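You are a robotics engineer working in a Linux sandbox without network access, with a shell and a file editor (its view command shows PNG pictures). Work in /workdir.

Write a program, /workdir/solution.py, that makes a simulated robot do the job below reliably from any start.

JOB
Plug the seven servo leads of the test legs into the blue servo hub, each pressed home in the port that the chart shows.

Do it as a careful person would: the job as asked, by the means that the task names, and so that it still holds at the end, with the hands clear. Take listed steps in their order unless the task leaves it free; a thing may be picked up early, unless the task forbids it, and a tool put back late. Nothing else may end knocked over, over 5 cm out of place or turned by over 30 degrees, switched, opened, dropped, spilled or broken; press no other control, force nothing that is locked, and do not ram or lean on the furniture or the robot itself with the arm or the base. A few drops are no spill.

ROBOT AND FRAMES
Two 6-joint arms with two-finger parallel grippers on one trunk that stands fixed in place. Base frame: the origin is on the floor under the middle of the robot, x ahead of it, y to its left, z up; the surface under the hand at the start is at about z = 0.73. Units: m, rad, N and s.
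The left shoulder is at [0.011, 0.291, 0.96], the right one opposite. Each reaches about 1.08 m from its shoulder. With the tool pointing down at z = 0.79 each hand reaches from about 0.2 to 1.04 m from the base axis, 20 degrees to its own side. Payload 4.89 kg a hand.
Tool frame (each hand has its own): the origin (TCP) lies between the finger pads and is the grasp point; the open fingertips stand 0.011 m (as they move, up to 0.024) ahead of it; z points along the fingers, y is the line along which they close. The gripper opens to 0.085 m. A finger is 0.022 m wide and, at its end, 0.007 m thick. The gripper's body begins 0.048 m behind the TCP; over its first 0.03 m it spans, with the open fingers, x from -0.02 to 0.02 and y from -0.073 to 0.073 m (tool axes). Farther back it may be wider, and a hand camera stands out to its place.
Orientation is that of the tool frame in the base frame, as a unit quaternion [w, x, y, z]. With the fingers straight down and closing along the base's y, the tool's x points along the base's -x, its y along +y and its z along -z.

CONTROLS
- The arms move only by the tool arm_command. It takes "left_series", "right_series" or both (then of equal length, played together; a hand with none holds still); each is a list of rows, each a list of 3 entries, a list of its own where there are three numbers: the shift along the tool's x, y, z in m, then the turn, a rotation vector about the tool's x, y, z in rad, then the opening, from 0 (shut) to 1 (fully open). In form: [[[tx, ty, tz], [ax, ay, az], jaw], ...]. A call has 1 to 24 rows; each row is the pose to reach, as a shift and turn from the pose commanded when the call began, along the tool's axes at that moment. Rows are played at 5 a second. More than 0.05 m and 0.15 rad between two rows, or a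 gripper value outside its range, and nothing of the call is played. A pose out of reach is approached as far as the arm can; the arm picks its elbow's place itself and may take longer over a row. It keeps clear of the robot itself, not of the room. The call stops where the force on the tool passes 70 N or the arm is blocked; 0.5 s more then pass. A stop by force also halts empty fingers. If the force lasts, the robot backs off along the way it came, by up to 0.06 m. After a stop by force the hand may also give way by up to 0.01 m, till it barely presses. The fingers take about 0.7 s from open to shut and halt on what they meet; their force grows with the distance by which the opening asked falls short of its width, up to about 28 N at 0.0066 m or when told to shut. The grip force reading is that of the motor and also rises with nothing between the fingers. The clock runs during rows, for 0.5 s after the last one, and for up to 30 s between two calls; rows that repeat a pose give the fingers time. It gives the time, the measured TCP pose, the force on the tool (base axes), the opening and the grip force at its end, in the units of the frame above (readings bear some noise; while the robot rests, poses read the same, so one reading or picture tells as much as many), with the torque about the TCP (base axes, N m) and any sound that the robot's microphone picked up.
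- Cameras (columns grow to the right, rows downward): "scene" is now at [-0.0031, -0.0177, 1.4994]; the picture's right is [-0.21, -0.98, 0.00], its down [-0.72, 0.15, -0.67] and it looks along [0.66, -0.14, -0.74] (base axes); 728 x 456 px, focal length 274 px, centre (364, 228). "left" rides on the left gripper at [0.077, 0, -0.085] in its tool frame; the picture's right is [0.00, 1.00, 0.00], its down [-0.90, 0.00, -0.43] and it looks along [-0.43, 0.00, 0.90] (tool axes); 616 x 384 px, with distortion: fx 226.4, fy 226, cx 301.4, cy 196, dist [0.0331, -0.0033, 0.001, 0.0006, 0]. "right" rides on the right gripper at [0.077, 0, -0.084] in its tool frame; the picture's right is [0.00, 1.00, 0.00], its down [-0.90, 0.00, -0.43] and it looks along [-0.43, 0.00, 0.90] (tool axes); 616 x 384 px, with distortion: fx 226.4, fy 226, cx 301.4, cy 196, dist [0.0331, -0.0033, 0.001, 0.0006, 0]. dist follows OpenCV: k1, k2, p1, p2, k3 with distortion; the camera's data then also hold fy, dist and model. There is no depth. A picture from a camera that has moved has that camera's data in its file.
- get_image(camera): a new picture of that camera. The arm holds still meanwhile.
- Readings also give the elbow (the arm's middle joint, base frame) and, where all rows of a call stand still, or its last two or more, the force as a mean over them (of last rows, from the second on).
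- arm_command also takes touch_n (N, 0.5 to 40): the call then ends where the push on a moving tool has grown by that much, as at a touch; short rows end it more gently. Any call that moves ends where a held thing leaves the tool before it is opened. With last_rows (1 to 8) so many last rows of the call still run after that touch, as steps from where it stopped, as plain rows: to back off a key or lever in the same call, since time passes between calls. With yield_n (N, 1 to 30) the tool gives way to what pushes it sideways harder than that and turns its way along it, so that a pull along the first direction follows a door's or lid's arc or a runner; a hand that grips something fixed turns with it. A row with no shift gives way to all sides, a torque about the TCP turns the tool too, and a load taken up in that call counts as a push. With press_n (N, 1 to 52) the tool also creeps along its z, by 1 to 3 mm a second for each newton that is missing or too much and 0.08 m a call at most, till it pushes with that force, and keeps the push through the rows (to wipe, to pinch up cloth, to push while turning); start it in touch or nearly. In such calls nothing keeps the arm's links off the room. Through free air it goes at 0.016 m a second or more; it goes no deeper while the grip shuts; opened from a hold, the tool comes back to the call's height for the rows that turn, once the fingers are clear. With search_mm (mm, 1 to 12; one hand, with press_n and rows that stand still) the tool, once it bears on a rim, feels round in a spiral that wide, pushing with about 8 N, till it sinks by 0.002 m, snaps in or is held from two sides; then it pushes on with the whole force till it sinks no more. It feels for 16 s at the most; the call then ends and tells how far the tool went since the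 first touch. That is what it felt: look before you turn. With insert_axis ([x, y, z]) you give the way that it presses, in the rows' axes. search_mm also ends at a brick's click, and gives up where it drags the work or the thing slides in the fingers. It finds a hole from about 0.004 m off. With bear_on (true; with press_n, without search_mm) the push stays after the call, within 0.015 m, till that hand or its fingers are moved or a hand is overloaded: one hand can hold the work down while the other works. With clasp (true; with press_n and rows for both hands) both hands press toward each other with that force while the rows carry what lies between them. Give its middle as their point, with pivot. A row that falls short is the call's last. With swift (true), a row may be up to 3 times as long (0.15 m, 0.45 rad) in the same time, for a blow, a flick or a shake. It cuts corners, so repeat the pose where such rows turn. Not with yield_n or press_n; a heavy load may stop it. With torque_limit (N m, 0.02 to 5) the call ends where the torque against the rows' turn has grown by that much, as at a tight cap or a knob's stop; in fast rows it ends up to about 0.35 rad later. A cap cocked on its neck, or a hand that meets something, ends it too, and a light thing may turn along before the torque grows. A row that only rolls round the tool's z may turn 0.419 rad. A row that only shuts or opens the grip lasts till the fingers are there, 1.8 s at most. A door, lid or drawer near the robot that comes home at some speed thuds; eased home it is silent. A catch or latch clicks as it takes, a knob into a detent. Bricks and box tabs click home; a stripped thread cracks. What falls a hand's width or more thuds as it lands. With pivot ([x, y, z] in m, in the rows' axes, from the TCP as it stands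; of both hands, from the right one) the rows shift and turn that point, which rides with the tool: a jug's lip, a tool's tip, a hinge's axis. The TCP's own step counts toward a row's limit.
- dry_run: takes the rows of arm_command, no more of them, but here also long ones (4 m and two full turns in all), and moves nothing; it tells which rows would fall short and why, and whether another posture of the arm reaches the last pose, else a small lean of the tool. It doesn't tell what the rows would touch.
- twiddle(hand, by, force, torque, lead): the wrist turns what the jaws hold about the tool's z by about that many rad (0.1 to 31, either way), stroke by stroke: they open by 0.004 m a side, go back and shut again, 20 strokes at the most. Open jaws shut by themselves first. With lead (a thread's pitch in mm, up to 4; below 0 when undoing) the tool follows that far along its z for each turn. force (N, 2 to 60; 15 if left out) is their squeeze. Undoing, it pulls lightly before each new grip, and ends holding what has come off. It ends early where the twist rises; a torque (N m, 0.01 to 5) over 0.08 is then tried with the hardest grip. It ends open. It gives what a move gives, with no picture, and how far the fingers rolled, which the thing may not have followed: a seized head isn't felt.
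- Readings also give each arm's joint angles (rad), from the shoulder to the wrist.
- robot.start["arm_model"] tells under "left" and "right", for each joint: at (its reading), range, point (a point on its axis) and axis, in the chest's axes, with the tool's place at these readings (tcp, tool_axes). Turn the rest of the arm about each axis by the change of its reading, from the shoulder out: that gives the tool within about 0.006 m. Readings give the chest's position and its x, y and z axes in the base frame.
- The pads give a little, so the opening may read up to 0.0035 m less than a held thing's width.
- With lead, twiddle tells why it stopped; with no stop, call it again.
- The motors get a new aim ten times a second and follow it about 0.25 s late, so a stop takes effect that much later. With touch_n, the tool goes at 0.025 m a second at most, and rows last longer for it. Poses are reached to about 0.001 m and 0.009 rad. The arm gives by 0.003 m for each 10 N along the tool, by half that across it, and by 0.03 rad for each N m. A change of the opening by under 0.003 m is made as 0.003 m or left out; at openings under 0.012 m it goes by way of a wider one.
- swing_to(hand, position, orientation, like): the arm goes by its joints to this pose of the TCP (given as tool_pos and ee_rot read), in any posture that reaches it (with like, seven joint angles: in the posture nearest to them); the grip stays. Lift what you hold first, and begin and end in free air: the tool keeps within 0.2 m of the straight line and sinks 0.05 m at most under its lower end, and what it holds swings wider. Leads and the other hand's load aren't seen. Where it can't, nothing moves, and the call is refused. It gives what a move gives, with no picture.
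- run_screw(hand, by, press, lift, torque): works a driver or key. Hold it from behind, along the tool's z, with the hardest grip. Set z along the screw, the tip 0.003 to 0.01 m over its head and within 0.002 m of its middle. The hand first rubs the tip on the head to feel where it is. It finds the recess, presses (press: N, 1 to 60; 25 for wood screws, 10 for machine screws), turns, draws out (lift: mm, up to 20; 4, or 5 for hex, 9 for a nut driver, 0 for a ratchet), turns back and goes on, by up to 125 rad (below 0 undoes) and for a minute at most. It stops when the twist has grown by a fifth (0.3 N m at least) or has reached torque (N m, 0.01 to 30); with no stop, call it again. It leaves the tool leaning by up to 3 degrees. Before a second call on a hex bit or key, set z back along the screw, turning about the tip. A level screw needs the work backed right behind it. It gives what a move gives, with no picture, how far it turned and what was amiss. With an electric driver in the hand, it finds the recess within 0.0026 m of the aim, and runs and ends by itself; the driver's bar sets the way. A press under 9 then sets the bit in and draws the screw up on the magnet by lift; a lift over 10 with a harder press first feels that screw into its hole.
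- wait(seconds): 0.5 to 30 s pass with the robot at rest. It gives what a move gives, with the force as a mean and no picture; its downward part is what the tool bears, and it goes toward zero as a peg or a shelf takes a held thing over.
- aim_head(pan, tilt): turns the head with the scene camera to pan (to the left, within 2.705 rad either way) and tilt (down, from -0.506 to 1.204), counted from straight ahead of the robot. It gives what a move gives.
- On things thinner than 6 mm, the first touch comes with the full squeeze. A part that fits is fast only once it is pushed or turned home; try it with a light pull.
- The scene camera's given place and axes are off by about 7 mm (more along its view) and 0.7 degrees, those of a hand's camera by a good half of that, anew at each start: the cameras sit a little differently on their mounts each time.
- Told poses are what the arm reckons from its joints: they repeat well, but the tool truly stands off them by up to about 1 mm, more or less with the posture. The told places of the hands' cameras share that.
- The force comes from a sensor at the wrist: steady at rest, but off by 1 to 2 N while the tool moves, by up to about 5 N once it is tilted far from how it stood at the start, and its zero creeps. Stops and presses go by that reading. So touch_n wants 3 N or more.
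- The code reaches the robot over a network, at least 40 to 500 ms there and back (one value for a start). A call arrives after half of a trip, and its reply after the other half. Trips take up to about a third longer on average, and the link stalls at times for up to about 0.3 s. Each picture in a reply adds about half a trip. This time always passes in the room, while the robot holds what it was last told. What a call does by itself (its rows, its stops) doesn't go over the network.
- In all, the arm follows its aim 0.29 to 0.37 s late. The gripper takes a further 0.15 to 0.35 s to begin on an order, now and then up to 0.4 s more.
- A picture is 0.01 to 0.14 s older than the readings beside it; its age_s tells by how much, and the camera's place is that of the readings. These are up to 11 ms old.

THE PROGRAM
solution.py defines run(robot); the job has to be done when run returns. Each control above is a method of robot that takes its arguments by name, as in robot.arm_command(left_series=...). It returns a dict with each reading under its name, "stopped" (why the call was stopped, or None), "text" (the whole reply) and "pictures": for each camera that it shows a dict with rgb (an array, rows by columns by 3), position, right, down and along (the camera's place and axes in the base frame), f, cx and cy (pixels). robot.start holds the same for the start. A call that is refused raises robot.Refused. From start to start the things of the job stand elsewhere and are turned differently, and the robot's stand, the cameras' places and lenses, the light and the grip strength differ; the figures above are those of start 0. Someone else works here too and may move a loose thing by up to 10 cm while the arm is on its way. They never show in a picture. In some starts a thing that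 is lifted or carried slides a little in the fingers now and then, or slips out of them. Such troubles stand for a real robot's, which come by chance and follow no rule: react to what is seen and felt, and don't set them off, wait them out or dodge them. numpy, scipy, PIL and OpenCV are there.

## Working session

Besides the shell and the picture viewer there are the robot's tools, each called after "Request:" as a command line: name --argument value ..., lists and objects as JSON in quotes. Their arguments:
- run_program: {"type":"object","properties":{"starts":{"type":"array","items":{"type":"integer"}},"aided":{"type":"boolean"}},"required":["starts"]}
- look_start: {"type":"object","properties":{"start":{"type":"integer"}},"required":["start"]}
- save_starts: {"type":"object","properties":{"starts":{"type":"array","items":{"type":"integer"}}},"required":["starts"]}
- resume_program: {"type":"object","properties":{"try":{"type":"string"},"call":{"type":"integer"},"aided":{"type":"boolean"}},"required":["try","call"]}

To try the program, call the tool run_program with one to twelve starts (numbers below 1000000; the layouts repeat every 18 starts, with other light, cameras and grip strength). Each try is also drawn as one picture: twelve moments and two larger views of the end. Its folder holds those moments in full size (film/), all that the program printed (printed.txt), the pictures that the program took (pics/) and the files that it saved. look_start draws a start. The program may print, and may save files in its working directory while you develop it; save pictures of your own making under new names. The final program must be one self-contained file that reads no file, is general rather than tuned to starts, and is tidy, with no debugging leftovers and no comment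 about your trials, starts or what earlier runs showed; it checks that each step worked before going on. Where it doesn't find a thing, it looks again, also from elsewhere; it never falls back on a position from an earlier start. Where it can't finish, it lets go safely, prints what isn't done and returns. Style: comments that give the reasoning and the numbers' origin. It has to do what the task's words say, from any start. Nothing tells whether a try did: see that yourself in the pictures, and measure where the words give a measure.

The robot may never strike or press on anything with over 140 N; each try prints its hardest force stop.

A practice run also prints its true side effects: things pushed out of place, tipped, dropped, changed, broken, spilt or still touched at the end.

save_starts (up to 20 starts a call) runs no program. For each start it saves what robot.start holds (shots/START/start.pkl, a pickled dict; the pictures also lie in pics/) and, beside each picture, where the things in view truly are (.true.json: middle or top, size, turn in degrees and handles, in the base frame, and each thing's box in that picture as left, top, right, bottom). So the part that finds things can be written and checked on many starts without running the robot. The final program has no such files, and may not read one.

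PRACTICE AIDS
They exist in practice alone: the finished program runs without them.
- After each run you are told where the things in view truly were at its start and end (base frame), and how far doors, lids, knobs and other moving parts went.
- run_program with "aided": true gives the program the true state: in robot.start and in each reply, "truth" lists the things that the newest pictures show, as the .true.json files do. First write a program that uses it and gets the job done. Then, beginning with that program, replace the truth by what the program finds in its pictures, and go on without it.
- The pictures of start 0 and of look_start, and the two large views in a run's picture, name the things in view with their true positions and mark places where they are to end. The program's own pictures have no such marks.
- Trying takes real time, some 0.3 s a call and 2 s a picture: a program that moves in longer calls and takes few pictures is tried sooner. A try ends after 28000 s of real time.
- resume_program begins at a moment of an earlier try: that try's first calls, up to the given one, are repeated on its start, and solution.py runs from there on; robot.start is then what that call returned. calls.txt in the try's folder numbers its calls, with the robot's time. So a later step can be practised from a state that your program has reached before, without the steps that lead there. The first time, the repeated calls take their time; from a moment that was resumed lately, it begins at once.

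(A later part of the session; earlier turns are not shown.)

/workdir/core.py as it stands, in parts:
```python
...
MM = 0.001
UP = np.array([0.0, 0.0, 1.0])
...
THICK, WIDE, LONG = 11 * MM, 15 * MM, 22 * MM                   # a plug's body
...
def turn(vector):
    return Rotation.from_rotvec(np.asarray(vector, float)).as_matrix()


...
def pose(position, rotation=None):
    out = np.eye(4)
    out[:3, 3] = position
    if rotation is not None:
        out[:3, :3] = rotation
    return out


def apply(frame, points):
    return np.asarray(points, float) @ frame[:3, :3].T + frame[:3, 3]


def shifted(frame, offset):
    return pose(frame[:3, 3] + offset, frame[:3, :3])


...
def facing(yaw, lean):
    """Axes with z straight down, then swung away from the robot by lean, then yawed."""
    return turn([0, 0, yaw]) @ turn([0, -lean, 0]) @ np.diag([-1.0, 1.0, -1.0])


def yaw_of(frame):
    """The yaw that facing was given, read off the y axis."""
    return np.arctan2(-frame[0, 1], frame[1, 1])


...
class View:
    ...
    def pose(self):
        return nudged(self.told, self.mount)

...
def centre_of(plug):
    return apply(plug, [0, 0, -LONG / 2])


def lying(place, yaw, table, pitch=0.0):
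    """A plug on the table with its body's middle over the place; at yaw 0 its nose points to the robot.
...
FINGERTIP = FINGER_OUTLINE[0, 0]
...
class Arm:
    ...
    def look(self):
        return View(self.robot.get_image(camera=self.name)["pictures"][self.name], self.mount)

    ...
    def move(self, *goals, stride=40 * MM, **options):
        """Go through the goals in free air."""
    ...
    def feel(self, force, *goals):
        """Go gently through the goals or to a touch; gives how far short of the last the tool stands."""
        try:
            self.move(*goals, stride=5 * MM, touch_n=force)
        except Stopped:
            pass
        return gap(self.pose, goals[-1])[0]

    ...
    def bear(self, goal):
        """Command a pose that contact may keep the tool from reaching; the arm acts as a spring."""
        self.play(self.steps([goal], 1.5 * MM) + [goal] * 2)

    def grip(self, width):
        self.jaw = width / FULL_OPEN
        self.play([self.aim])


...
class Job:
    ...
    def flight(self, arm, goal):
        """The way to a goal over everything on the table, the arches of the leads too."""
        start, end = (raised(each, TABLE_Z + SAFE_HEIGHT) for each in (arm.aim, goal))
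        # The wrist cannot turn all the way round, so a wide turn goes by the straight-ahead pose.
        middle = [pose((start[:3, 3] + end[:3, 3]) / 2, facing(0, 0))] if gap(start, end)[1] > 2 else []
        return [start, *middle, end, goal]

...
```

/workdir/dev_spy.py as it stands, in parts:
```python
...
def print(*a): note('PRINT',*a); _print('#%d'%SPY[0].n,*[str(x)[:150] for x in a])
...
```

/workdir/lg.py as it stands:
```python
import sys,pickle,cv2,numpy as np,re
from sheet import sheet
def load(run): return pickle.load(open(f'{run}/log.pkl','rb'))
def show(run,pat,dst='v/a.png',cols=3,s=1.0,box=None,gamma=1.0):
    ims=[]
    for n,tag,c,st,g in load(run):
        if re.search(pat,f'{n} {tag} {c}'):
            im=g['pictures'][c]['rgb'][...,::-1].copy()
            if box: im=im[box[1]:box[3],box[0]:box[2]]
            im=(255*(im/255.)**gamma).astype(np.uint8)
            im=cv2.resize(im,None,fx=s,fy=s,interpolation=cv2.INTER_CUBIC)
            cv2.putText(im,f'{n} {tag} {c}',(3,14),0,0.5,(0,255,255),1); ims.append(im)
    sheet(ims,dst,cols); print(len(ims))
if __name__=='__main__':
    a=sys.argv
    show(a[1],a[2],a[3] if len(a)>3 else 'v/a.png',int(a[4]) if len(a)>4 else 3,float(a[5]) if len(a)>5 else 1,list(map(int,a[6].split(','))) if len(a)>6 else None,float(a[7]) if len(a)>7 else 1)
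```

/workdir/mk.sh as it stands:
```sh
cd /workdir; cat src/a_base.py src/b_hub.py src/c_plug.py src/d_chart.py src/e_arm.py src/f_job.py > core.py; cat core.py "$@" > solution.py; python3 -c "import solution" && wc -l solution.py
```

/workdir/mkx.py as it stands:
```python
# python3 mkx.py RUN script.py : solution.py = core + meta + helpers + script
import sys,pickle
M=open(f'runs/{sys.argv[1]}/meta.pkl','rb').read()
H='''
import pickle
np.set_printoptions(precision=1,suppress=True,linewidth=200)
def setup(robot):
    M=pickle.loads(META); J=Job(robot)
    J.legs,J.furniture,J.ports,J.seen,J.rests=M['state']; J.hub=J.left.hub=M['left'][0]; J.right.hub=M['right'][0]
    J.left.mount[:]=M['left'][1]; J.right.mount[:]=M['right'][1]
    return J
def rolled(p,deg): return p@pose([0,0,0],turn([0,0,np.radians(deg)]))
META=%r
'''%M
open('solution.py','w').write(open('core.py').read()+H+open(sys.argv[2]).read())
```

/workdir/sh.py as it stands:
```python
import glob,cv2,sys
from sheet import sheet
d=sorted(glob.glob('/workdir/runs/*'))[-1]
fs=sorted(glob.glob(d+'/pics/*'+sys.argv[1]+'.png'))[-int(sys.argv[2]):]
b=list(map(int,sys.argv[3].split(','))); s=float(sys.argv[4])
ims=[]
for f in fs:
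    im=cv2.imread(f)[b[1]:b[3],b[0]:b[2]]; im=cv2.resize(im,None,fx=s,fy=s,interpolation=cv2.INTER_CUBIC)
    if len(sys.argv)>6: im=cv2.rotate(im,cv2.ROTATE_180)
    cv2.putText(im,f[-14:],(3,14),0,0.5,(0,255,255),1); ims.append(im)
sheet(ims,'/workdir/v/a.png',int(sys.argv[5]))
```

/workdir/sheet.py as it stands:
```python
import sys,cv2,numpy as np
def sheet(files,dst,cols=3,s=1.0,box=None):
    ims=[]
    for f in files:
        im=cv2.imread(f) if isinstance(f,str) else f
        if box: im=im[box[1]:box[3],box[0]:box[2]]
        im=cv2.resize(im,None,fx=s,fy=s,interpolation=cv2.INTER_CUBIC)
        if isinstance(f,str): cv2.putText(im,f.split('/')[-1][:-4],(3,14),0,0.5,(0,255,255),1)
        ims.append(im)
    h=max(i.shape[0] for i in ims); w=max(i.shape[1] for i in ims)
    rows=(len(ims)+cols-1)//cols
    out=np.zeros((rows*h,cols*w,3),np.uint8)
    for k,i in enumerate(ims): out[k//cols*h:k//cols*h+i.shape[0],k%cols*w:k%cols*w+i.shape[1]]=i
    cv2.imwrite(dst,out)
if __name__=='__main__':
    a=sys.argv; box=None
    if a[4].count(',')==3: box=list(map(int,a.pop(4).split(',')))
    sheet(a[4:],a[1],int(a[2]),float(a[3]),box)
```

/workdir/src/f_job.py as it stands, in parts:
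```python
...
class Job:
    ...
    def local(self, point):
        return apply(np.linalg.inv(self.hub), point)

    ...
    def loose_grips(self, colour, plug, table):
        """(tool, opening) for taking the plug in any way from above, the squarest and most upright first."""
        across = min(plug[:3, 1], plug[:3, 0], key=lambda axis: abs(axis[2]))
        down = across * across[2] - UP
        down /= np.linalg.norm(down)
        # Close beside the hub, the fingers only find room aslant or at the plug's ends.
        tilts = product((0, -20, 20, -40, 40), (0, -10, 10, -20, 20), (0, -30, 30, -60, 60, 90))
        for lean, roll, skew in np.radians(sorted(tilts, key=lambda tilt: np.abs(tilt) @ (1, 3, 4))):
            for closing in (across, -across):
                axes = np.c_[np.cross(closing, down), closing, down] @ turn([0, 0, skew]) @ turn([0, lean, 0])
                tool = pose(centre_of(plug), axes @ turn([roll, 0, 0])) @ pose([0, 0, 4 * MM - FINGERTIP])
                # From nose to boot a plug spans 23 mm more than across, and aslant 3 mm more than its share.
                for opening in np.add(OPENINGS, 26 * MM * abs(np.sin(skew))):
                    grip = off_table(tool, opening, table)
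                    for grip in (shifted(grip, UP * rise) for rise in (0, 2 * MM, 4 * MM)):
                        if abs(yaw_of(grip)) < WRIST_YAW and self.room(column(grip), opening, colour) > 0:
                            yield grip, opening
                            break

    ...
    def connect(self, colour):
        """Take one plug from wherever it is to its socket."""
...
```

Request:
run_program --starts '[19,23,34,25,30,18,21,22,24,26]' --aided true

```text
start 19: the program ran to its end; ended at 1056 s after 477 calls; force stops 0; side effects: none; picture: runs/032_start19/film.png
truly, at the start (base frame, m): red lead middle [0.661, 0.186, 0.761]; red plug middle [0.531, 0.322, 0.735], turned 96.0 degrees; yellow lead middle [0.661, 0.155, 0.747]; yellow plug middle [0.549, 0.244, 0.735], turned 86.0 degrees; blue lead middle [0.619, 0.117, 0.735]; blue plug middle [0.491, 0.186, 0.735], turned 96.0 degrees; white lead middle [0.668, -0.034, 0.781]; white plug middle [0.635, 0.003, 0.735], turned -6.0 degrees; green lead middle [0.624, -0.111, 0.735]; green plug middle [0.495, -0.153, 0.735], turned 88.0 degrees; orange lead middle [0.633, -0.147, 0.747]; orange plug middle [0.497, -0.214, 0.735], turned 85.0 degrees; purple lead middle [0.66, -0.173, 0.759]; purple plug middle [0.511, -0.288, 0.735], turned 97.0 degrees; port chart middle [0.79, 0.302, 0.815], turned -90.0 degrees; mini servo middle [0.642, -0.46, 0.749], turned -82.0 degrees
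truly, at the end (base frame, m): red lead middle [0.66, 0.094, 0.787]; red plug middle [0.556, 0.056, 0.771], turned 92.0 degrees; yellow lead middle [0.592, 0.09, 0.75]; yellow plug middle [0.509, 0.023, 0.741], turned 171.0 degrees; blue lead middle [0.636, 0.087, 0.77]; blue plug middle [0.557, 0.084, 0.771], turned 90.0 degrees; white lead middle [0.63, -0.031, 0.813]; white plug middle [0.556, -0.028, 0.771], turned 89.0 degrees; green lead middle [0.621, -0.035, 0.775]; green plug middle [0.556, 0.027, 0.771], turned 89.0 degrees; orange lead middle [0.637, -0.104, 0.774]; orange plug middle [0.556, -0.084, 0.77], turned 89.0 degrees; purple lead middle [0.651, -0.075, 0.783]; purple plug middle [0.556, 0.0, 0.77], turned 90.0 degrees; mini servo middle [0.526, -0.46, 0.749], turned -99.0 degrees; mini servo middle [0.584, -0.46, 0.749], turned -78.0 degrees
#161 orange DROP at [ -36. -170.   71.]
#161 orange plug: dropped
#209 yellow DROP at [-40.  13.  83.]
#209 yellow plug: dropped
#222 yellow plug: the fingers shut to 0.0 mm
#235 yellow plug: the fingers shut to 0.0 mm
#248 yellow plug: the fingers shut to 0.0 mm
#256 yellow plug: the fingers cannot get at it
#262 yellow plug: the fingers cannot get at it
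#278 red DROP at [-31. 185.  76.]
#278 red plug: dropped
#348 rises p -0.1 o -0.3 b 0.9 g 0.6 r 0.4 w -0.7
#358 yellow plug: the fingers shut to 0.0 mm
#366 yellow plug: the fingers cannot get at it
#372 yellow plug: the fingers cannot get at it
#378 yellow plug: the fingers cannot get at it
#384 yellow plug: the fingers cannot get at it
#390 yellow plug: the fingers cannot get at it
#395 rises g 0.8 p 0.2 o -0.2 r 0.4 b 1.0 w -0.4
#400 yellow plug: the fingers cannot get at it
#406 yellow plug: the fingers cannot get at it
#412 yellow plug: the fingers cannot get at it
#418 yellow plug: the fingers cannot get at it
#424 yellow plug: the fingers cannot get at it
#430 yellow plug: the fingers cannot get at it
#435 rises g 0.7 p 0.2 o -0.4 r 0.6 b 1.1 w -0.6
#440 yellow plug: the fingers cannot get at it
#446 yellow plug: the fingers cannot get at it
#452 yellow plug: the fingers cannot get at it
#458 yellow plug: the fingers cannot get at it
#464 yellow plug: the fingers cannot get at it
#470 yellow plug: the fingers cannot get at it
#475 rises g 0.6 p -0.1 o -0.3 r 0.4 b 0.9 w -0.7
#476 Not pressed home: yellow

start 23: the program ran to its end; ended at 579 s after 316 calls; force stops 0; side effects: none; picture: runs/032_start23/film.png
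truly, at the start (base frame, m): red lead middle [0.711, 0.178, 0.759]; red plug middle [0.567, 0.301, 0.735], turned 87.0 degrees; yellow lead middle [0.716, 0.154, 0.747]; yellow plug middle [0.611, 0.239, 0.735], turned 91.0 degrees; blue lead middle [0.665, 0.121, 0.738]; blue plug middle [0.542, 0.211, 0.735], turned 89.0 degrees; white lead middle [0.707, -0.001, 0.779]; white plug middle [0.66, 0.062, 0.735], turned 7.0 degrees; green lead middle [0.659, -0.115, 0.738]; green plug middle [0.531, -0.198, 0.736], turned 94.0 degrees; orange lead middle [0.671, -0.152, 0.748]; orange plug middle [0.54, -0.256, 0.735], turned 93.0 degrees; purple lead middle [0.696, -0.179, 0.759]; purple plug middle [0.552, -0.314, 0.735], turned 98.0 degrees; mini servo middle [0.576, -0.46, 0.749], turned -99.0 degrees; mini servo middle [0.634, -0.46, 0.749], turned -78.0 degrees
truly, at the end (base frame, m): red lead middle [0.713, 0.097, 0.783]; red plug middle [0.606, 0.056, 0.771], turned 91.0 degrees; yellow lead middle [0.655, 0.033, 0.777]; yellow plug middle [0.606, -0.056, 0.77], turned 90.0 degrees; blue lead middle [0.682, 0.085, 0.764]; blue plug middle [0.606, 0.084, 0.77], turned 90.0 degrees; white lead middle [0.681, -0.025, 0.813]; white plug middle [0.607, -0.027, 0.771], turned 90.0 degrees; green lead middle [0.676, -0.017, 0.787]; green plug middle [0.607, 0.028, 0.771], turned 89.0 degrees; orange lead middle [0.686, -0.102, 0.777]; orange plug middle [0.606, -0.085, 0.771], turned 91.0 degrees; purple lead middle [0.699, -0.075, 0.785]; purple plug middle [0.606, 0.0, 0.77], turned 90.0 degrees; mini servo middle [0.576, -0.46, 0.749], turned -99.0 degrees; mini servo middle [0.57, -0.535, 0.749], turned -84.0 degrees
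#73 white DROP at [-20.  66.  80.]
#73 white plug: dropped
#95 white laid out from c [0.6586 0.0721 0.736 ] yaw 24 tilt 90 up 1.00 to c [0.6785 0.0648 0.736 ] yaw -8 tilt 90 up right
#222 yellow DROP at [-40. 150.  85.]
#222 yellow plug: dropped
#314 rises g 1.5 y -0.2 w 0.2 r 0.3 b 0.5 p -0.1 o 0.2
#315 All seven leads are plugged in.

start 34: the program ran to its end; ended at 765 s after 385 calls; force stops 0; side effects: none; picture: runs/032_start34/film.png
truly, at the start (base frame, m): red lead middle [0.73, 0.182, 0.759]; red plug middle [0.611, 0.324, 0.735], turned 83.0 degrees; yellow lead middle [0.693, 0.147, 0.747]; yellow plug middle [0.561, 0.212, 0.735], turned 90.0 degrees; blue lead middle [0.677, 0.118, 0.735]; blue plug middle [0.552, 0.179, 0.735], turned 89.0 degrees; white lead middle [0.709, -0.003, 0.779]; white plug middle [0.673, 0.058, 0.735], turned -4.0 degrees; green lead middle [0.691, -0.123, 0.735]; green plug middle [0.575, -0.183, 0.735], turned 90.0 degrees; orange lead middle [0.707, -0.151, 0.747]; orange plug middle [0.588, -0.225, 0.735], turned 91.0 degrees; purple lead middle [0.734, -0.177, 0.759]; purple plug middle [0.611, -0.294, 0.735], turned 90.0 degrees; port chart middle [0.922, 0.176, 0.815], turned -78.0 degrees; mini servo middle [0.576, -0.46, 0.749], turned -99.0 degrees
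truly, at the end (base frame, m): red lead middle [0.711, 0.095, 0.785]; red plug middle [0.606, 0.056, 0.77], turned 90.0 degrees; yellow lead middle [0.654, 0.034, 0.78]; yellow plug middle [0.606, -0.056, 0.77], turned 90.0 degrees; blue lead middle [0.685, 0.089, 0.768]; blue plug middle [0.606, 0.084, 0.77], turned 90.0 degrees; white lead middle [0.681, -0.026, 0.813]; white plug middle [0.606, -0.027, 0.771], turned 90.0 degrees; green lead middle [0.672, -0.036, 0.777]; green plug middle [0.607, 0.027, 0.771], turned 90.0 degrees; orange lead middle [0.689, -0.105, 0.773]; orange plug middle [0.606, -0.084, 0.771], turned 90.0 degrees; purple lead middle [0.68, -0.077, 0.785]; purple plug middle [0.606, 0.0, 0.77], turned 90.0 degrees; mini servo middle [0.576, -0.46, 0.749], turned -99.0 degrees; mini servo middle [0.57, -0.535, 0.749], turned -84.0 degrees
#77 white DROP at [-9. 58. 78.]
#77 white plug: dropped
#94 white laid out from c [0.6198 0.0571 0.7658] yaw 30 tilt 93 up -0.98 to c [0.6782 0.0583 0.7358] yaw -11 tilt 90 u right
#110 white laid out from c [0.6773 0.058  0.7358] yaw -9 tilt 90 up 1.00 to c [0.6782 0.0583 0.7358] yaw -11 tilt 90 u right
#150 green DROP at [ -21. -161.   65.]
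#150 green plug: dropped
#226 orange DROP at [ -36. -155.   81.]
#226 orange plug: dropped
#302 red DROP at [ -5. 230.  65.]
#302 red plug: dropped
#348 blue DROP at [-40. 128.  84.]
#348 blue plug: dropped
#383 rises r -0.3 b -0.1 y -0.5 g 0.6 w -0.5 p -0.6 o -0.6
#384 All seven leads are plugged in.

start 25: the program ran to its end; ended at 873 s after 409 calls; force stops 0; side effects: none; picture: runs/032_start25/film.png
truly, at the start (base frame, m): red lead middle [0.716, 0.077, 0.759]; red plug middle [0.576, 0.195, 0.735], turned 92.0 degrees; yellow lead middle [0.672, 0.055, 0.75]; yellow plug middle [0.543, 0.155, 0.735], turned 94.0 degrees; blue lead middle [0.704, 0.03, 0.735]; blue plug middle [0.605, 0.114, 0.735], turned 84.0 degrees; white lead middle [0.714, -0.096, 0.779]; white plug middle [0.684, -0.03, 0.735], turned -1.0 degrees; green lead middle [0.675, -0.216, 0.735]; green plug middle [0.549, -0.276, 0.735], turned 90.0 degrees; orange lead middle [0.712, -0.248, 0.747]; orange plug middle [0.593, -0.308, 0.735], turned 85.0 degrees; purple lead middle [0.705, -0.286, 0.761]; purple plug middle [0.573, -0.42, 0.735], turned 82.0 degrees; mini servo middle [0.576, -0.56, 0.749], turned -99.0 degrees; mini servo middle [0.634, -0.56, 0.749], turned -78.0 degrees
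truly, at the end (base frame, m): red lead middle [0.715, -0.006, 0.784]; red plug middle [0.606, -0.044, 0.771], turned 90.0 degrees; yellow lead middle [0.667, -0.081, 0.773]; yellow plug middle [0.606, -0.156, 0.77], turned 90.0 degrees; blue lead middle [0.684, -0.014, 0.769]; blue plug middle [0.606, -0.016, 0.77], turned 90.0 degrees; white lead middle [0.678, -0.13, 0.811]; white plug middle [0.606, -0.128, 0.771], turned 90.0 degrees; green lead middle [0.671, -0.134, 0.773]; green plug middle [0.606, -0.073, 0.771], turned 89.0 degrees; orange lead middle [0.689, -0.206, 0.772]; orange plug middle [0.606, -0.184, 0.77], turned 90.0 degrees; purple lead middle [0.687, -0.175, 0.784]; purple plug middle [0.606, -0.1, 0.77], turned 90.0 degrees; mini servo middle [0.576, -0.56, 0.749], turned -99.0 degrees; mini servo middle [0.634, -0.56, 0.749], turned -78.0 degrees
#102 green DROP at [ -28. -167.   38.]
#102 green plug: dropped
#150 purple DROP at [ -23. -230.   64.]
#150 purple plug: dropped
#228 yellow DROP at [-41.  35.  83.]
#228 yellow plug: dropped
#268 yellow plug: it lies on an edge
#283 yellow laid out from c [ 0.5084 -0.0377  0.7367] yaw 182 tilt 90 up 1.00 to c [0.5441 0.1545 0.7367] yaw 161 tilt 90 u left
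#312 yellow squared 0.0147
#372 blue DROP at [-31. 157.  79.]
#372 blue plug: dropped
#407 rises g 0.7 b 0.4 r 0.3 o -0.2 y -0.1 p -0.1 w -0.6
#408 All seven leads are plugged in.

start 30: the program ran to its end; ended at 609 s after 331 calls; force stops 0; side effects: none; picture: runs/032_start30/film.png
truly, at the start (base frame, m): red lead middle [0.733, 0.181, 0.759]; red plug middle [0.615, 0.315, 0.735], turned 85.0 degrees; yellow lead middle [0.72, 0.153, 0.747]; yellow plug middle [0.611, 0.226, 0.735], turned 97.0 degrees; blue lead middle [0.665, 0.107, 0.735]; blue plug middle [0.531, 0.153, 0.735], turned 95.0 degrees; white lead middle [0.724, -0.021, 0.779]; white plug middle [0.685, 0.025, 0.735], turned 8.0 degrees; green lead middle [0.698, -0.119, 0.735]; green plug middle [0.587, -0.154, 0.735], turned 83.0 degrees; orange lead middle [0.718, -0.159, 0.747]; orange plug middle [0.613, -0.253, 0.735], turned 85.0 degrees; purple lead middle [0.699, -0.172, 0.76]; purple plug middle [0.544, -0.278, 0.735], turned 95.0 degrees; mini servo middle [0.692, -0.46, 0.749], turned -82.0 degrees; mini servo middle [0.634, -0.46, 0.749], turned -78.0 degrees
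truly, at the end (base frame, m): red lead middle [0.708, 0.098, 0.784]; red plug middle [0.606, 0.056, 0.771], turned 91.0 degrees; yellow lead middle [0.656, 0.033, 0.777]; yellow plug middle [0.606, -0.056, 0.771], turned 90.0 degrees; blue lead middle [0.682, 0.089, 0.766]; blue plug middle [0.606, 0.084, 0.771], turned 89.0 degrees; white lead middle [0.68, -0.027, 0.812]; white plug middle [0.606, -0.026, 0.771], turned 89.0 degrees; green lead middle [0.668, -0.036, 0.778]; green plug middle [0.606, 0.027, 0.771], turned 89.0 degrees; orange lead middle [0.692, -0.103, 0.776]; orange plug middle [0.606, -0.085, 0.771], turned 92.0 degrees; purple lead middle [0.681, -0.078, 0.785]; purple plug middle [0.606, 0.0, 0.77], turned 90.0 degrees; mini servo middle [0.576, -0.46, 0.749], turned -99.0 degrees; mini servo middle [0.57, -0.535, 0.749], turned -84.0 degrees
#103 green DROP at [  10. -148.   40.]
#103 green plug: dropped
#238 red DROP at [ 18. 268.  54.]
#238 red plug: dropped
#284 blue DROP at [-40. 128.  83.]
#284 blue plug: dropped
#309 blue miss
#314 blue miss
#329 rises y 0.7 r 1.1 g 1.2 o 0.5 w 0.4 p 0.3 b 0.3
#330 All seven leads are plugged in.

start 18: the program ran to its end; ended at 511 s after 284 calls; force stops 0; side effects: none; picture: runs/032_start18/film.png
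truly, at the start (base frame, m): red lead middle [0.703, 0.027, 0.759]; red plug middle [0.557, 0.147, 0.735], turned 91.0 degrees; yellow lead middle [0.688, -0.003, 0.747]; yellow plug middle [0.555, 0.065, 0.735], turned 90.0 degrees; blue lead middle [0.674, -0.04, 0.735]; blue plug middle [0.545, -0.005, 0.735], turned 92.0 degrees; white lead middle [0.722, -0.171, 0.779]; white plug middle [0.682, -0.124, 0.735], turned 8.0 degrees; green lead middle [0.711, -0.273, 0.735]; green plug middle [0.607, -0.323, 0.735], turned 95.0 degrees; orange lead middle [0.717, -0.303, 0.747]; orange plug middle [0.605, -0.387, 0.735], turned 93.0 degrees; purple lead middle [0.722, -0.328, 0.759]; purple plug middle [0.585, -0.445, 0.735], turned 87.0 degrees; mini servo middle [0.634, -0.61, 0.749], turned -78.0 degrees; mini servo middle [0.576, -0.61, 0.749], turned -99.0 degrees
truly, at the end (base frame, m): red lead middle [0.708, -0.053, 0.784]; red plug middle [0.606, -0.094, 0.771], turned 91.0 degrees; yellow lead middle [0.654, -0.117, 0.779]; yellow plug middle [0.606, -0.206, 0.77], turned 91.0 degrees; blue lead middle [0.684, -0.059, 0.767]; blue plug middle [0.606, -0.066, 0.77], turned 90.0 degrees; white lead middle [0.68, -0.181, 0.814]; white plug middle [0.606, -0.178, 0.771], turned 89.0 degrees; green lead middle [0.668, -0.184, 0.779]; green plug middle [0.606, -0.122, 0.771], turned 90.0 degrees; orange lead middle [0.69, -0.255, 0.773]; orange plug middle [0.606, -0.235, 0.771], turned 90.0 degrees; purple lead middle [0.681, -0.227, 0.785]; purple plug middle [0.606, -0.15, 0.771], turned 90.0 degrees; mini servo middle [0.576, -0.61, 0.749], turned -99.0 degrees; mini servo middle [0.634, -0.61, 0.749], turned -78.0 degrees
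#132 purple DROP at [ -33. -169.   79.]
#132 purple plug: dropped
#282 rises g 0.1 o 0.0 w -0.5 p -0.4 r 0.3 b 0.0 y -0.4
#283 All seven leads are plugged in.

start 21: the program ran to its end; ended at 770 s after 378 calls; force stops 0; side effects: none; picture: runs/032_start21/film.png
truly, at the start (base frame, m): red lead middle [0.656, 0.077, 0.759]; red plug middle [0.51, 0.202, 0.735], turned 84.0 degrees; yellow lead middle [0.626, 0.055, 0.748]; yellow plug middle [0.499, 0.155, 0.735], turned 95.0 degrees; blue lead middle [0.633, 0.019, 0.735]; blue plug middle [0.511, 0.074, 0.735], turned 85.0 degrees; white lead middle [0.677, -0.104, 0.779]; white plug middle [0.649, -0.043, 0.735], turned 6.0 degrees; green lead middle [0.629, -0.216, 0.735]; green plug middle [0.503, -0.265, 0.735], turned 90.0 degrees; orange lead middle [0.656, -0.248, 0.747]; orange plug middle [0.533, -0.313, 0.735], turned 89.0 degrees; purple lead middle [0.686, -0.277, 0.759]; purple plug middle [0.565, -0.385, 0.735], turned 83.0 degrees; port chart middle [0.787, 0.271, 0.815], turned -87.0 degrees; mini servo middle [0.526, -0.56, 0.749], turned -99.0 degrees
truly, at the end (base frame, m): red lead middle [0.662, -0.004, 0.783]; red plug middle [0.556, -0.044, 0.771], turned 91.0 degrees; yellow lead middle [0.598, -0.079, 0.796]; yellow plug middle [0.556, -0.156, 0.771], turned -90.0 degrees; blue lead middle [0.635, -0.009, 0.766]; blue plug middle [0.557, -0.016, 0.771], turned 90.0 degrees; white lead middle [0.633, -0.13, 0.812]; white plug middle [0.557, -0.127, 0.771], turned 90.0 degrees; green lead middle [0.623, -0.135, 0.778]; green plug middle [0.557, -0.072, 0.771], turned 90.0 degrees; orange lead middle [0.639, -0.205, 0.772]; orange plug middle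 [0.556, -0.184, 0.771], turned 91.0 degrees; purple lead middle [0.631, -0.177, 0.784]; purple plug middle [0.556, -0.1, 0.77], turned 90.0 degrees; mini servo middle [0.526, -0.56, 0.749], turned -99.0 degrees; mini servo middle [0.584, -0.56, 0.749], turned -78.0 degrees
#162 orange DROP at [ -24. -169.   71.]
#162 orange plug: dropped
#210 yellow DROP at [-40. -56.  82.]
#210 yellow plug: dropped
#228 yellow laid out from c [ 0.4992 -0.1433  0.7363] yaw 230 tilt 90 up 1.00 to c [0.5015 0.1537 0.7364] yaw 162 tilt 90 u left
#243 yellow laid out from c [0.5039 0.1525 0.7364] yaw 132 tilt 82 up 0.11 to c [0.5011 0.1541 0.7364] yaw 95 tilt 90 up left
#258 yellow laid out from c [0.5011 0.1564 0.7388] yaw 107 tilt 79 up -0.05 to c [0.5011 0.1361 0.7364] yaw 95 tilt 90 up left
#304 red DROP at [-39. 160.  82.]
#304 red plug: dropped
#320 red laid out from c [0.511  0.0482 0.7364] yaw 148 tilt 90 up 1.00 to c [0.5119 0.2017 0.7364] yaw 85 tilt 90 up left
#376 rises y 0.1 b 0.7 g 1.3 o -0.6 w 0.6 p -0.1 r 0.4
#377 All seven leads are plugged in.

start 22: the program ran to its end; ended at 644 s after 294 calls; force stops 0; side effects: none; picture: runs/032_start22/film.png
truly, at the start (base frame, m): red lead middle [0.736, 0.07, 0.758]; red plug middle [0.605, 0.167, 0.735], turned 90.0 degrees; yellow lead middle [0.693, 0.051, 0.747]; yellow plug middle [0.564, 0.129, 0.735], turned 90.0 degrees; blue lead middle [0.66, 0.01, 0.736]; blue plug middle [0.528, 0.086, 0.735], turned 83.0 degrees; white lead middle [0.711, -0.1, 0.779]; white plug middle [0.671, -0.036, 0.735], turned 4.0 degrees; green lead middle [0.7, -0.223, 0.735]; green plug middle [0.589, -0.274, 0.735], turned 91.0 degrees; orange lead middle [0.722, -0.254, 0.747]; orange plug middle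 [0.615, -0.339, 0.735], turned 96.0 degrees; purple lead middle [0.703, -0.281, 0.76]; purple plug middle [0.564, -0.409, 0.735], turned 84.0 degrees; mini servo middle [0.576, -0.56, 0.749], turned -99.0 degrees; mini servo middle [0.634, -0.56, 0.749], turned -78.0 degrees
truly, at the end (base frame, m): red lead middle [0.707, -0.001, 0.781]; red plug middle [0.606, -0.044, 0.771], turned 90.0 degrees; yellow lead middle [0.653, -0.065, 0.782]; yellow plug middle [0.606, -0.156, 0.77], turned 90.0 degrees; blue lead middle [0.68, -0.011, 0.761]; blue plug middle [0.606, -0.016, 0.77], turned 90.0 degrees; white lead middle [0.681, -0.128, 0.812]; white plug middle [0.606, -0.128, 0.771], turned 91.0 degrees; green lead middle [0.669, -0.136, 0.778]; green plug middle [0.606, -0.073, 0.771], turned 89.0 degrees; orange lead middle [0.689, -0.206, 0.773]; orange plug middle [0.606, -0.184, 0.77], turned 90.0 degrees; purple lead middle [0.687, -0.176, 0.786]; purple plug middle [0.606, -0.1, 0.77], turned 90.0 degrees; mini servo middle [0.576, -0.56, 0.749], turned -99.0 degrees; mini servo middle [0.634, -0.56, 0.749], turned -78.0 degrees
#219 red DROP at [-41.  79.  84.]
#219 red plug: dropped
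#235 red laid out from c [ 0.5468 -0.0128  0.7401] yaw 146 tilt 66 up 0.92 to c [0.602  0.1668 0.7359] yaw 90 tilt 90 up left
#292 rises w -0.7 p -0.3 r 0.1 o -0.2 g 0.1 y -0.6 b 0.1
#293 All seven leads are plugged in.

start 24: the program ran to its end; ended at 651 s after 340 calls; force stops 0; side effects: none; picture: runs/032_start24/film.png
truly, at the start (base frame, m): red lead middle [0.705, 0.22, 0.759]; red plug middle [0.549, 0.316, 0.735], turned 93.0 degrees; yellow lead middle [0.701, 0.201, 0.747]; yellow plug middle [0.578, 0.269, 0.735], turned 96.0 degrees; blue lead middle [0.67, 0.157, 0.735]; blue plug middle [0.539, 0.19, 0.735], turned 95.0 degrees; white lead middle [0.717, 0.037, 0.779]; white plug middle [0.686, 0.091, 0.735], turned -3.0 degrees; green lead middle [0.675, -0.065, 0.735]; green plug middle [0.547, -0.119, 0.735], turned 85.0 degrees; orange lead middle [0.702, -0.097, 0.747]; orange plug middle [0.577, -0.162, 0.735], turned 92.0 degrees; purple lead middle [0.713, -0.119, 0.759]; purple plug middle [0.562, -0.206, 0.735], turned 86.0 degrees; mini servo middle [0.634, -0.41, 0.749], turned -78.0 degrees; mini servo middle [0.692, -0.41, 0.749], turned -82.0 degrees
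truly, at the end (base frame, m): red lead middle [0.714, 0.148, 0.782]; red plug middle [0.606, 0.106, 0.771], turned 91.0 degrees; yellow lead middle [0.655, 0.083, 0.778]; yellow plug middle [0.606, -0.006, 0.77], turned 90.0 degrees; blue lead middle [0.683, 0.141, 0.766]; blue plug middle [0.606, 0.134, 0.77], turned 90.0 degrees; white lead middle [0.681, 0.021, 0.814]; white plug middle [0.606, 0.023, 0.771], turned 90.0 degrees; green lead middle [0.673, 0.016, 0.777]; green plug middle [0.606, 0.077, 0.771], turned 89.0 degrees; orange lead middle [0.689, -0.056, 0.771]; orange plug middle [0.606, -0.034, 0.771], turned 90.0 degrees; purple lead middle [0.679, -0.027, 0.784]; purple plug middle [0.606, 0.05, 0.771], turned 90.0 degrees; mini servo middle [0.576, -0.41, 0.749], turned -99.0 degrees; mini servo middle [0.57, -0.485, 0.749], turned -84.0 degrees
#104 green DROP at [ -28. -162.   41.]
#104 green plug: dropped
#151 purple DROP at [ -40. -150.   85.]
#151 purple plug: dropped
#198 orange DROP at [ -37. -154.   82.]
#198 orange plug: dropped
#275 red DROP at [-38. 180.  73.]
#275 red plug: dropped
#338 rises o -0.6 g 0.4 b 0.1 w -0.6 r -0.2 y -0.7 p -0.6
#339 All seven leads are plugged in.

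start 26: the program ran to its end; ended at 719 s after 391 calls; force stops 0; side effects: none; picture: runs/032_start26/film.png
truly, at the start (base frame, m): red lead middle [0.656, 0.227, 0.759]; red plug middle [0.511, 0.345, 0.735], turned 92.0 degrees; yellow lead middle [0.652, 0.206, 0.747]; yellow plug middle [0.534, 0.3, 0.735], turned 87.0 degrees; blue lead middle [0.614, 0.159, 0.735]; blue plug middle [0.48, 0.215, 0.735], turned 95.0 degrees; white lead middle [0.666, 0.013, 0.781]; white plug middle [0.628, 0.047, 0.735], turned -4.0 degrees; green lead middle [0.627, -0.068, 0.735]; green plug middle [0.502, -0.125, 0.735], turned 85.0 degrees; orange lead middle [0.659, -0.105, 0.747]; orange plug middle [0.544, -0.189, 0.735], turned 88.0 degrees; purple lead middle [0.674, -0.126, 0.759]; purple plug middle [0.538, -0.242, 0.735], turned 96.0 degrees; port chart middle [0.784, 0.338, 0.815], turned -94.0 degrees; mini servo middle [0.526, -0.41, 0.749], turned -99.0 degrees
truly, at the end (base frame, m): red lead middle [0.658, 0.148, 0.785]; red plug middle [0.556, 0.106, 0.77], turned 91.0 degrees; yellow lead middle [0.603, 0.084, 0.782]; yellow plug middle [0.556, -0.006, 0.771], turned 90.0 degrees; blue lead middle [0.633, 0.137, 0.768]; blue plug middle [0.556, 0.134, 0.77], turned 90.0 degrees; white lead middle [0.632, 0.023, 0.813]; white plug middle [0.556, 0.022, 0.771], turned 90.0 degrees; green lead middle [0.624, 0.017, 0.776]; green plug middle [0.556, 0.077, 0.771], turned 89.0 degrees; orange lead middle [0.64, -0.054, 0.775]; orange plug middle [0.556, -0.034, 0.771], turned 91.0 degrees; purple lead middle [0.631, -0.028, 0.783]; purple plug middle [0.556, 0.05, 0.77], turned 90.0 degrees; mini servo middle [0.526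, -0.41, 0.749], turned -99.0 degrees; mini servo middle [0.52, -0.485, 0.749], turned -84.0 degrees
#71 white DROP at [ 17. -13.  74.]
#71 white plug: dropped
#86 white laid out from c [0.6085 0.0517 0.7352] yaw 12 tilt 90 up 1.00 to c [0.6247 0.0463 0.7359] yaw -2 tilt 90 up right
#154 purple DROP at [ -16. -215.   64.]
#154 purple plug: dropped
#169 purple laid out from c [ 0.5211 -0.1677  0.7352] yaw 74 tilt 90 up 1.00 to c [ 0.5389 -0.2422  0.7359] yaw 97 tilt 90 right
#209 orange DROP at [  16. -230.   40.]
#209 orange plug: dropped
#256 yellow DROP at [-40. 104.  84.]
#256 yellow plug: dropped
#282 yellow miss
#308 red DROP at [-23. 256.  53.]
#308 red plug: dropped
#354 blue DROP at [-43. 154.  67.]
#354 blue plug: dropped
#389 rises r 0.6 b 0.7 w -0.3 g 1.1 o -0.2 y 0.4 p -0.0
#390 All seven leads are plugged in.
```

```bash
cd /workdir; grep -E "PRINT|located|heard|dry" runs/032_start19/detail.txt | awk '{n=substr($1,2)+0; if((n>=209 && n<=262)||(n>348&&n<373)) print}' | cut -c1-190; python3 lg.py runs/032_start19 '^(215|217|228|230|254|256|364|366) ' v/a.png 4 1.3 130,20,470,300 0.8
```

```text
#209 PRINT yellow DROP at [-40.  13.  83.]
#209 PRINT yellow plug: dropped
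#217 yellow located c [0.5057 0.0406 0.7409] yaw 180 tilt 64 up 0.90 truth [0.506, 0.04, 0.743] yaw 162.0 tilt 63
#222 PRINT yellow plug: the fingers shut to 0.0 mm
#230 yellow located c [0.5064 0.0385 0.7414] yaw 180 tilt 62 up 0.88 truth [0.507, 0.038, 0.742] yaw 164.0 tilt 63
#235 PRINT yellow plug: the fingers shut to 0.0 mm
#243 yellow located c [0.5105 0.0273 0.7359] yaw 173 tilt 90 up 1.00 truth [0.51, 0.027, 0.741] yaw 168.0 tilt 66
#248 PRINT yellow plug: the fingers shut to 0.0 mm
#256 yellow located c [0.5091 0.0231 0.7391] yaw 180 tilt 70 up 0.94 truth [0.509, 0.022, 0.741] yaw 172.0 tilt 68
#256 PRINT yellow plug: the fingers cannot get at it
#262 yellow located c [0.5086 0.0229 0.7393] yaw 181 tilt 69 up 0.94 truth [0.509, 0.022, 0.741] yaw 172.0 tilt 68
#262 PRINT yellow plug: the fingers cannot get at it
#353 yellow located c [0.5083 0.023  0.74  ] yaw 182 tilt 67 up 0.92 truth [0.509, 0.023, 0.741] yaw 173.0 tilt 68
#358 PRINT yellow plug: the fingers shut to 0.0 mm
#366 yellow located c [0.5091 0.0238 0.739 ] yaw 179 tilt 72 up 0.95 truth [0.509, 0.023, 0.741] yaw 171.0 tilt 69
#366 PRINT yellow plug: the fingers cannot get at it
#372 yellow located c [0.5093 0.024  0.7398] yaw 180 tilt 68 up 0.93 truth [0.509, 0.023, 0.741] yaw 171.0 tilt 69
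#372 PRINT yellow plug: the fingers cannot get at it
8
```

View /workdir/v/a.png

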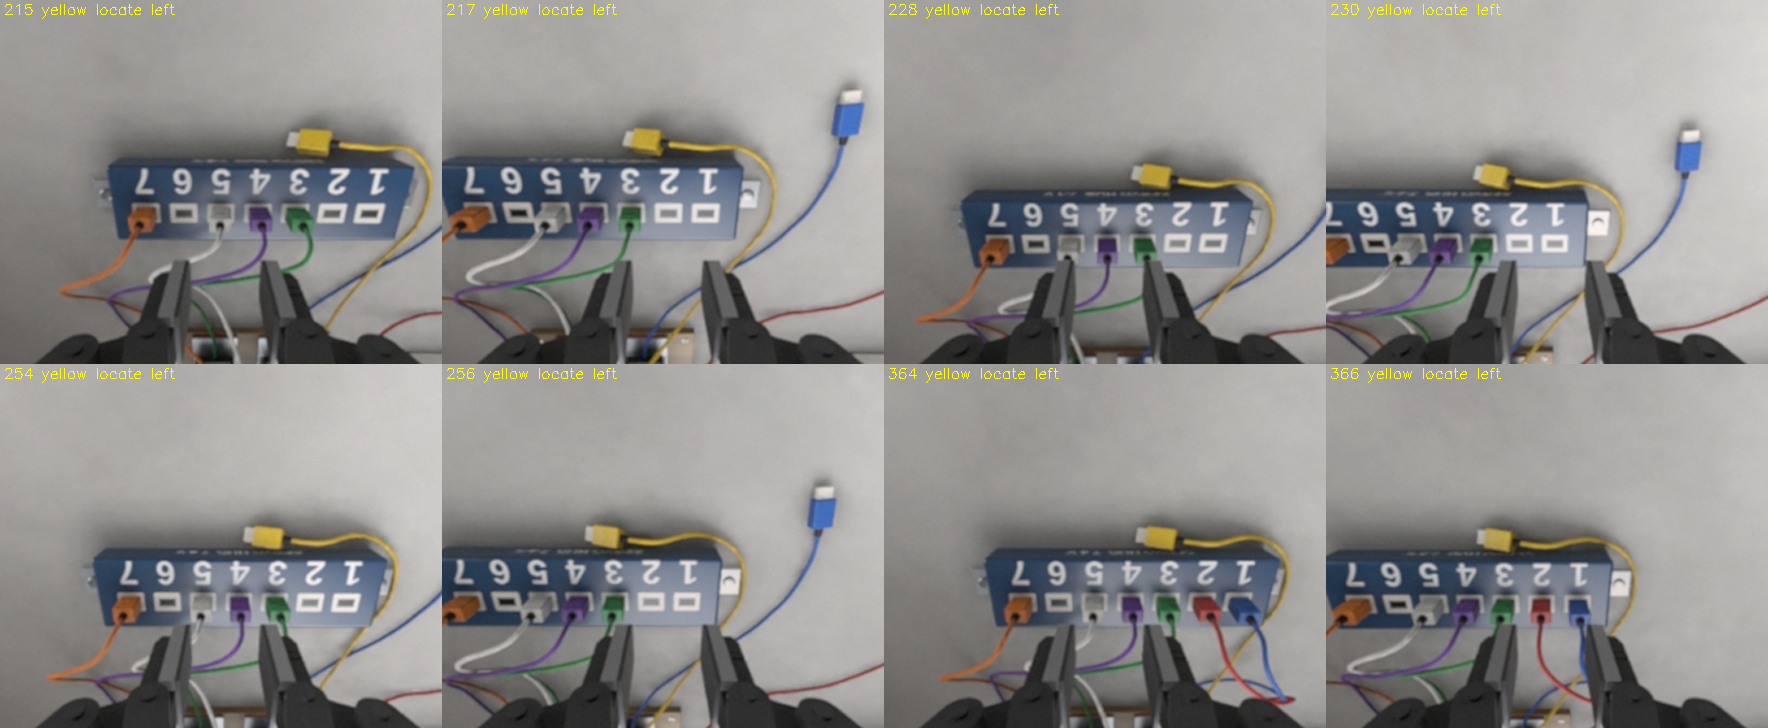

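```bash
cd /workdir && cat > x7.py <<'E'
def run(robot):
    J=setup(robot); arm=J.left; J.right.jaw=1
    plug=lying((0.5091,0.0231),np.radians(90),arm.table,np.radians(20)); c=centre_of(plug)
    out=-J.hub[:3,0]
    arm.grip(0)
    tool=pose(c+out*4*MM+UP*(FINGERTIP),facing(np.radians(90),0))
    tool[2,3]=arm.table+FINGERTIP+6*MM
    arm.move(*J.flight(arm,shifted(tool,UP*0.04))); arm.look(); idle=arm.force
    print(1e3*arm.feel(4,tool),arm.force-idle); arm.look()
    arm.bear(shifted(arm.aim,-UP*1.5*MM)); print(arm.force-idle,1e3*(arm.pose[2,3]-FINGERTIP-arm.table))
    print(1e3*arm.feel(15,shifted(arm.aim,out*0.025)),arm.force-idle); arm.look()
    arm.move(shifted(arm.aim,UP*0.03)); arm.grip(0.03); arm.look()
    arm.move(shifted(arm.aim,UP*0.1)); arm.look()
E
python3 mkx.py 032_start19 x7.py
```

```text
(no output)
```

Request:
resume_program --try "032_start19" --call 256 --aided true

```text
start 19: the program ran to its end; ended at 573 s after 13 calls; force stops 0; side effects: none; picture: runs/033_start19/film.png
truly, at the start (base frame, m): red lead middle [0.661, 0.186, 0.761]; red plug middle [0.531, 0.322, 0.735], turned 96.0 degrees; yellow lead middle [0.661, 0.155, 0.747]; yellow plug middle [0.549, 0.244, 0.735], turned 86.0 degrees; blue lead middle [0.619, 0.117, 0.735]; blue plug middle [0.491, 0.186, 0.735], turned 96.0 degrees; white lead middle [0.668, -0.034, 0.781]; white plug middle [0.635, 0.003, 0.735], turned -6.0 degrees; green lead middle [0.624, -0.111, 0.735]; green plug middle [0.495, -0.153, 0.735], turned 88.0 degrees; orange lead middle [0.633, -0.147, 0.747]; orange plug middle [0.497, -0.214, 0.735], turned 85.0 degrees; purple lead middle [0.66, -0.173, 0.759]; purple plug middle [0.511, -0.288, 0.735],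 turned 97.0 degrees; port chart middle [0.79, 0.302, 0.815], turned -90.0 degrees; mini servo middle [0.642, -0.46, 0.749], turned -82.0 degrees
truly, at the end (base frame, m): red lead middle [0.66, 0.185, 0.76]; red plug middle [0.531, 0.322, 0.735], turned 95.0 degrees; yellow lead middle [0.594, 0.092, 0.75]; yellow plug middle [0.505, 0.025, 0.74], turned 166.0 degrees; blue lead middle [0.619, 0.117, 0.735]; blue plug middle [0.491, 0.186, 0.735], turned 96.0 degrees; white lead middle [0.63, -0.03, 0.813]; white plug middle [0.556, -0.028, 0.771], turned 89.0 degrees; green lead middle [0.621, -0.033, 0.776]; green plug middle [0.556, 0.029, 0.771], turned 88.0 degrees; orange lead middle [0.637, -0.104, 0.774]; orange plug middle [0.556, -0.084, 0.77], turned 89.0 degrees; purple lead middle [0.652, -0.075, 0.784]; purple plug middle [0.556, 0.0, 0.77], turned 90.0 degrees; mini servo middle [0.526, -0.46, 0.749], turned -99.0 degrees; mini servo middle [0.584, -0.46, 0.749], turned -78.0 degrees
4.463074681244268 [ 0.6 -0.4  1.1]
[-0.4  0.4  5.3] 10.360850764653872
0.534938678802355 [ 0.6 -0.1 -0.9]
```

```bash
cd /workdir && python3 sh.py left 5 150,40,470,340 1.15 5
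```

```text
(no output)
```

View /workdir/v/a.png

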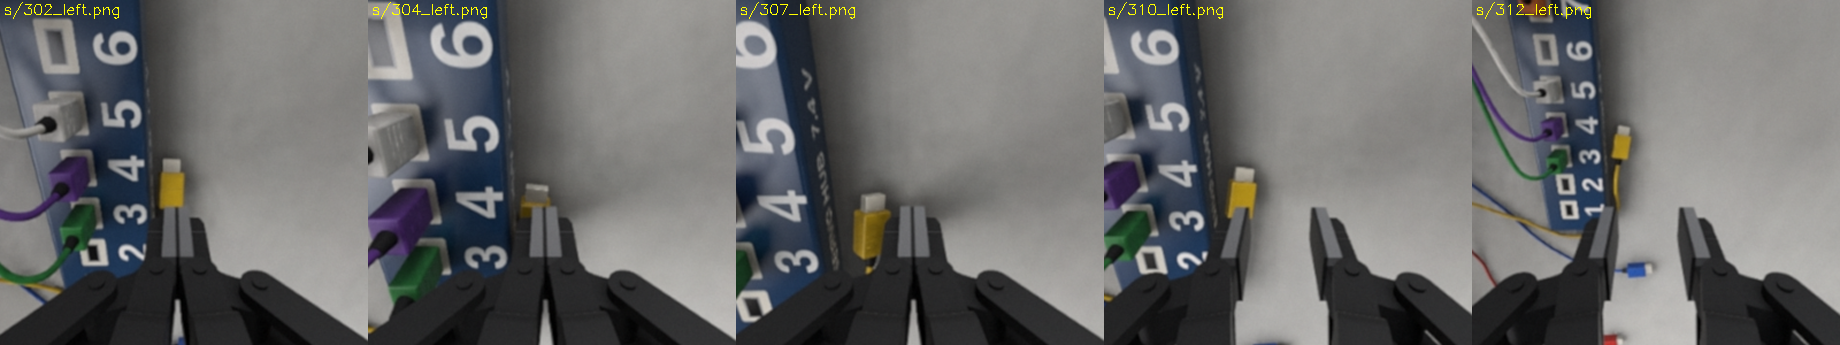

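```bash
cd /workdir && python3 - <<'E'
p='src/f_job.py'; s=open(p).read()
old=s[s.index('        # Close beside the hub, the fingers only'):s.index('                # From nose to boot a plug')]
new='''        # A plug that its lead props up sinks to the table as a finger lands on the lead.
        x, y, z = centre_of(plug)
        middle = [x, y, table + THICK / 2 if z < table + WIDE else z]
        # Lean, roll and skew in degrees, and a shift along the pads in mm. Close beside the hub,
        # the fingers only find room aslant or at the plug's ends, and with half of their pads.
        ways = product((0, -20, 20, -40, 40), (0, -10, 10, -20, 20), (0, -30, 30, -60, 60, 90), (0, -6, 6))
        for *angles, aside in sorted(ways, key=lambda way: np.abs(way) @ (1, 3, 4, 20)):
            lean, roll, skew = np.radians(angles)
            for closing in (across, -across):
                axes = np.c_[np.cross(closing, down), closing, down] @ turn([0, 0, skew]) @ turn([0, lean, 0])
                tool = pose(middle, axes @ turn([roll, 0, 0])) @ pose([aside * MM, 0, 4 * MM - FINGERTIP])
'''
s=s.replace(old,new)
open(p,'w').write(s)
E
sh mk.sh; cat > x8.py <<'E'
def run(robot):
    J=setup(robot)
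    J.home={'white','green','purple','orange'}
    J.seen['yellow']=lying((0.5091,0.0231),np.radians(90),J.left.table,np.radians(20))
    _c=Job.close_on
    def close_on(self,arm,tool,w):
        print('close',arm.name,'yaw %.0f'%np.degrees(yaw_of(tool)),100*tool[:3,2],1e3*J.local(apply(tool,[0,0,FINGERTIP])),'open %.1f'%(1e3*arm.opening))
        try: _c(self,arm,tool,w)
        finally: print('  ->%.1f'%(1e3*arm.opening)); arm.look()
    Job.close_on=close_on
    J.connect('yellow'); print(J.home)
E
python3 mkx.py 032_start19 x8.py
```

```text
1472 solution.py
```

Request:
resume_program --try "032_start19" --call 256 --aided true

```text
start 19: the program ran to its end; ended at 812 s after 102 calls; force stops 0; side effects: none; picture: runs/034_start19/film.png
truly, at the start (base frame, m): red lead middle [0.661, 0.186, 0.761]; red plug middle [0.531, 0.322, 0.735], turned 96.0 degrees; yellow lead middle [0.661, 0.155, 0.747]; yellow plug middle [0.549, 0.244, 0.735], turned 86.0 degrees; blue lead middle [0.619, 0.117, 0.735]; blue plug middle [0.491, 0.186, 0.735], turned 96.0 degrees; white lead middle [0.668, -0.034, 0.781]; white plug middle [0.635, 0.003, 0.735], turned -6.0 degrees; green lead middle [0.624, -0.111, 0.735]; green plug middle [0.495, -0.153, 0.735], turned 88.0 degrees; orange lead middle [0.633, -0.147, 0.747]; orange plug middle [0.497, -0.214, 0.735], turned 85.0 degrees; purple lead middle [0.66, -0.173, 0.759]; purple plug middle [0.511, -0.288, 0.735], turned 97.0 degrees; port chart middle [0.79, 0.302, 0.815], turned -90.0 degrees; mini servo middle [0.642, -0.46, 0.749], turned -82.0 degrees
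truly, at the end (base frame, m): red lead middle [0.66, 0.185, 0.76]; yellow lead middle [0.597, 0.025, 0.783]; yellow plug middle [0.556, -0.056, 0.77], turned 90.0 degrees; blue lead middle [0.619, 0.117, 0.735]; white lead middle [0.63, -0.029, 0.813]; white plug middle [0.556, -0.027, 0.771], turned 88.0 degrees; green lead middle [0.621, -0.033, 0.777]; green plug middle [0.556, 0.029, 0.771], turned 88.0 degrees; orange lead middle [0.638, -0.107, 0.774]; orange plug middle [0.556, -0.085, 0.771], turned 90.0 degrees; purple lead middle [0.652, -0.075, 0.783]; purple plug middle [0.556, 0.0, 0.77], turned 90.0 degrees; mini servo middle [0.526, -0.46, 0.749], turned -99.0 degrees; mini servo middle [0.584, -0.46, 0.749], turned -78.0 degrees; mini servo middle [0.52, -0.535, 0.749], turned -84.0 degrees; mini servo middle [0.578, -0.535, 0.749], turned -87.0 degrees
close left yaw -21 [ 44.6  14.6 -88.3] [-50.7  25.2  -8.5] open 52.8
  ->0.0
yellow plug: the fingers shut to 0.0 mm
close left yaw -22 [ 44.8  13.9 -88.3] [-50.5  25.5  -8.5] open 52.8
  ->0.0
yellow plug: the fingers shut to 0.0 mm
close left yaw -16 [ 69.4   0.  -72. ] [-48.9  24.4 -11.2] open 52.8
  ->0.0
yellow plug: the fingers shut to 0.0 mm
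close left yaw 16 [ 69.4  -0.1 -72. ] [-47.8  21.  -11.2] open 52.8
  ->0.0
yellow plug: the fingers shut to 0.0 mm
close left yaw -2 [   0.    0. -100.] [-53.   23.  -28.5] open 56.1
  ->36.7
close left yaw -7 [-70.2   8.6 -70.7] [ -9.  247.3 -21. ] open 22.0
  ->14.7
{'orange', 'purple', 'green', 'white', 'yellow'}
```

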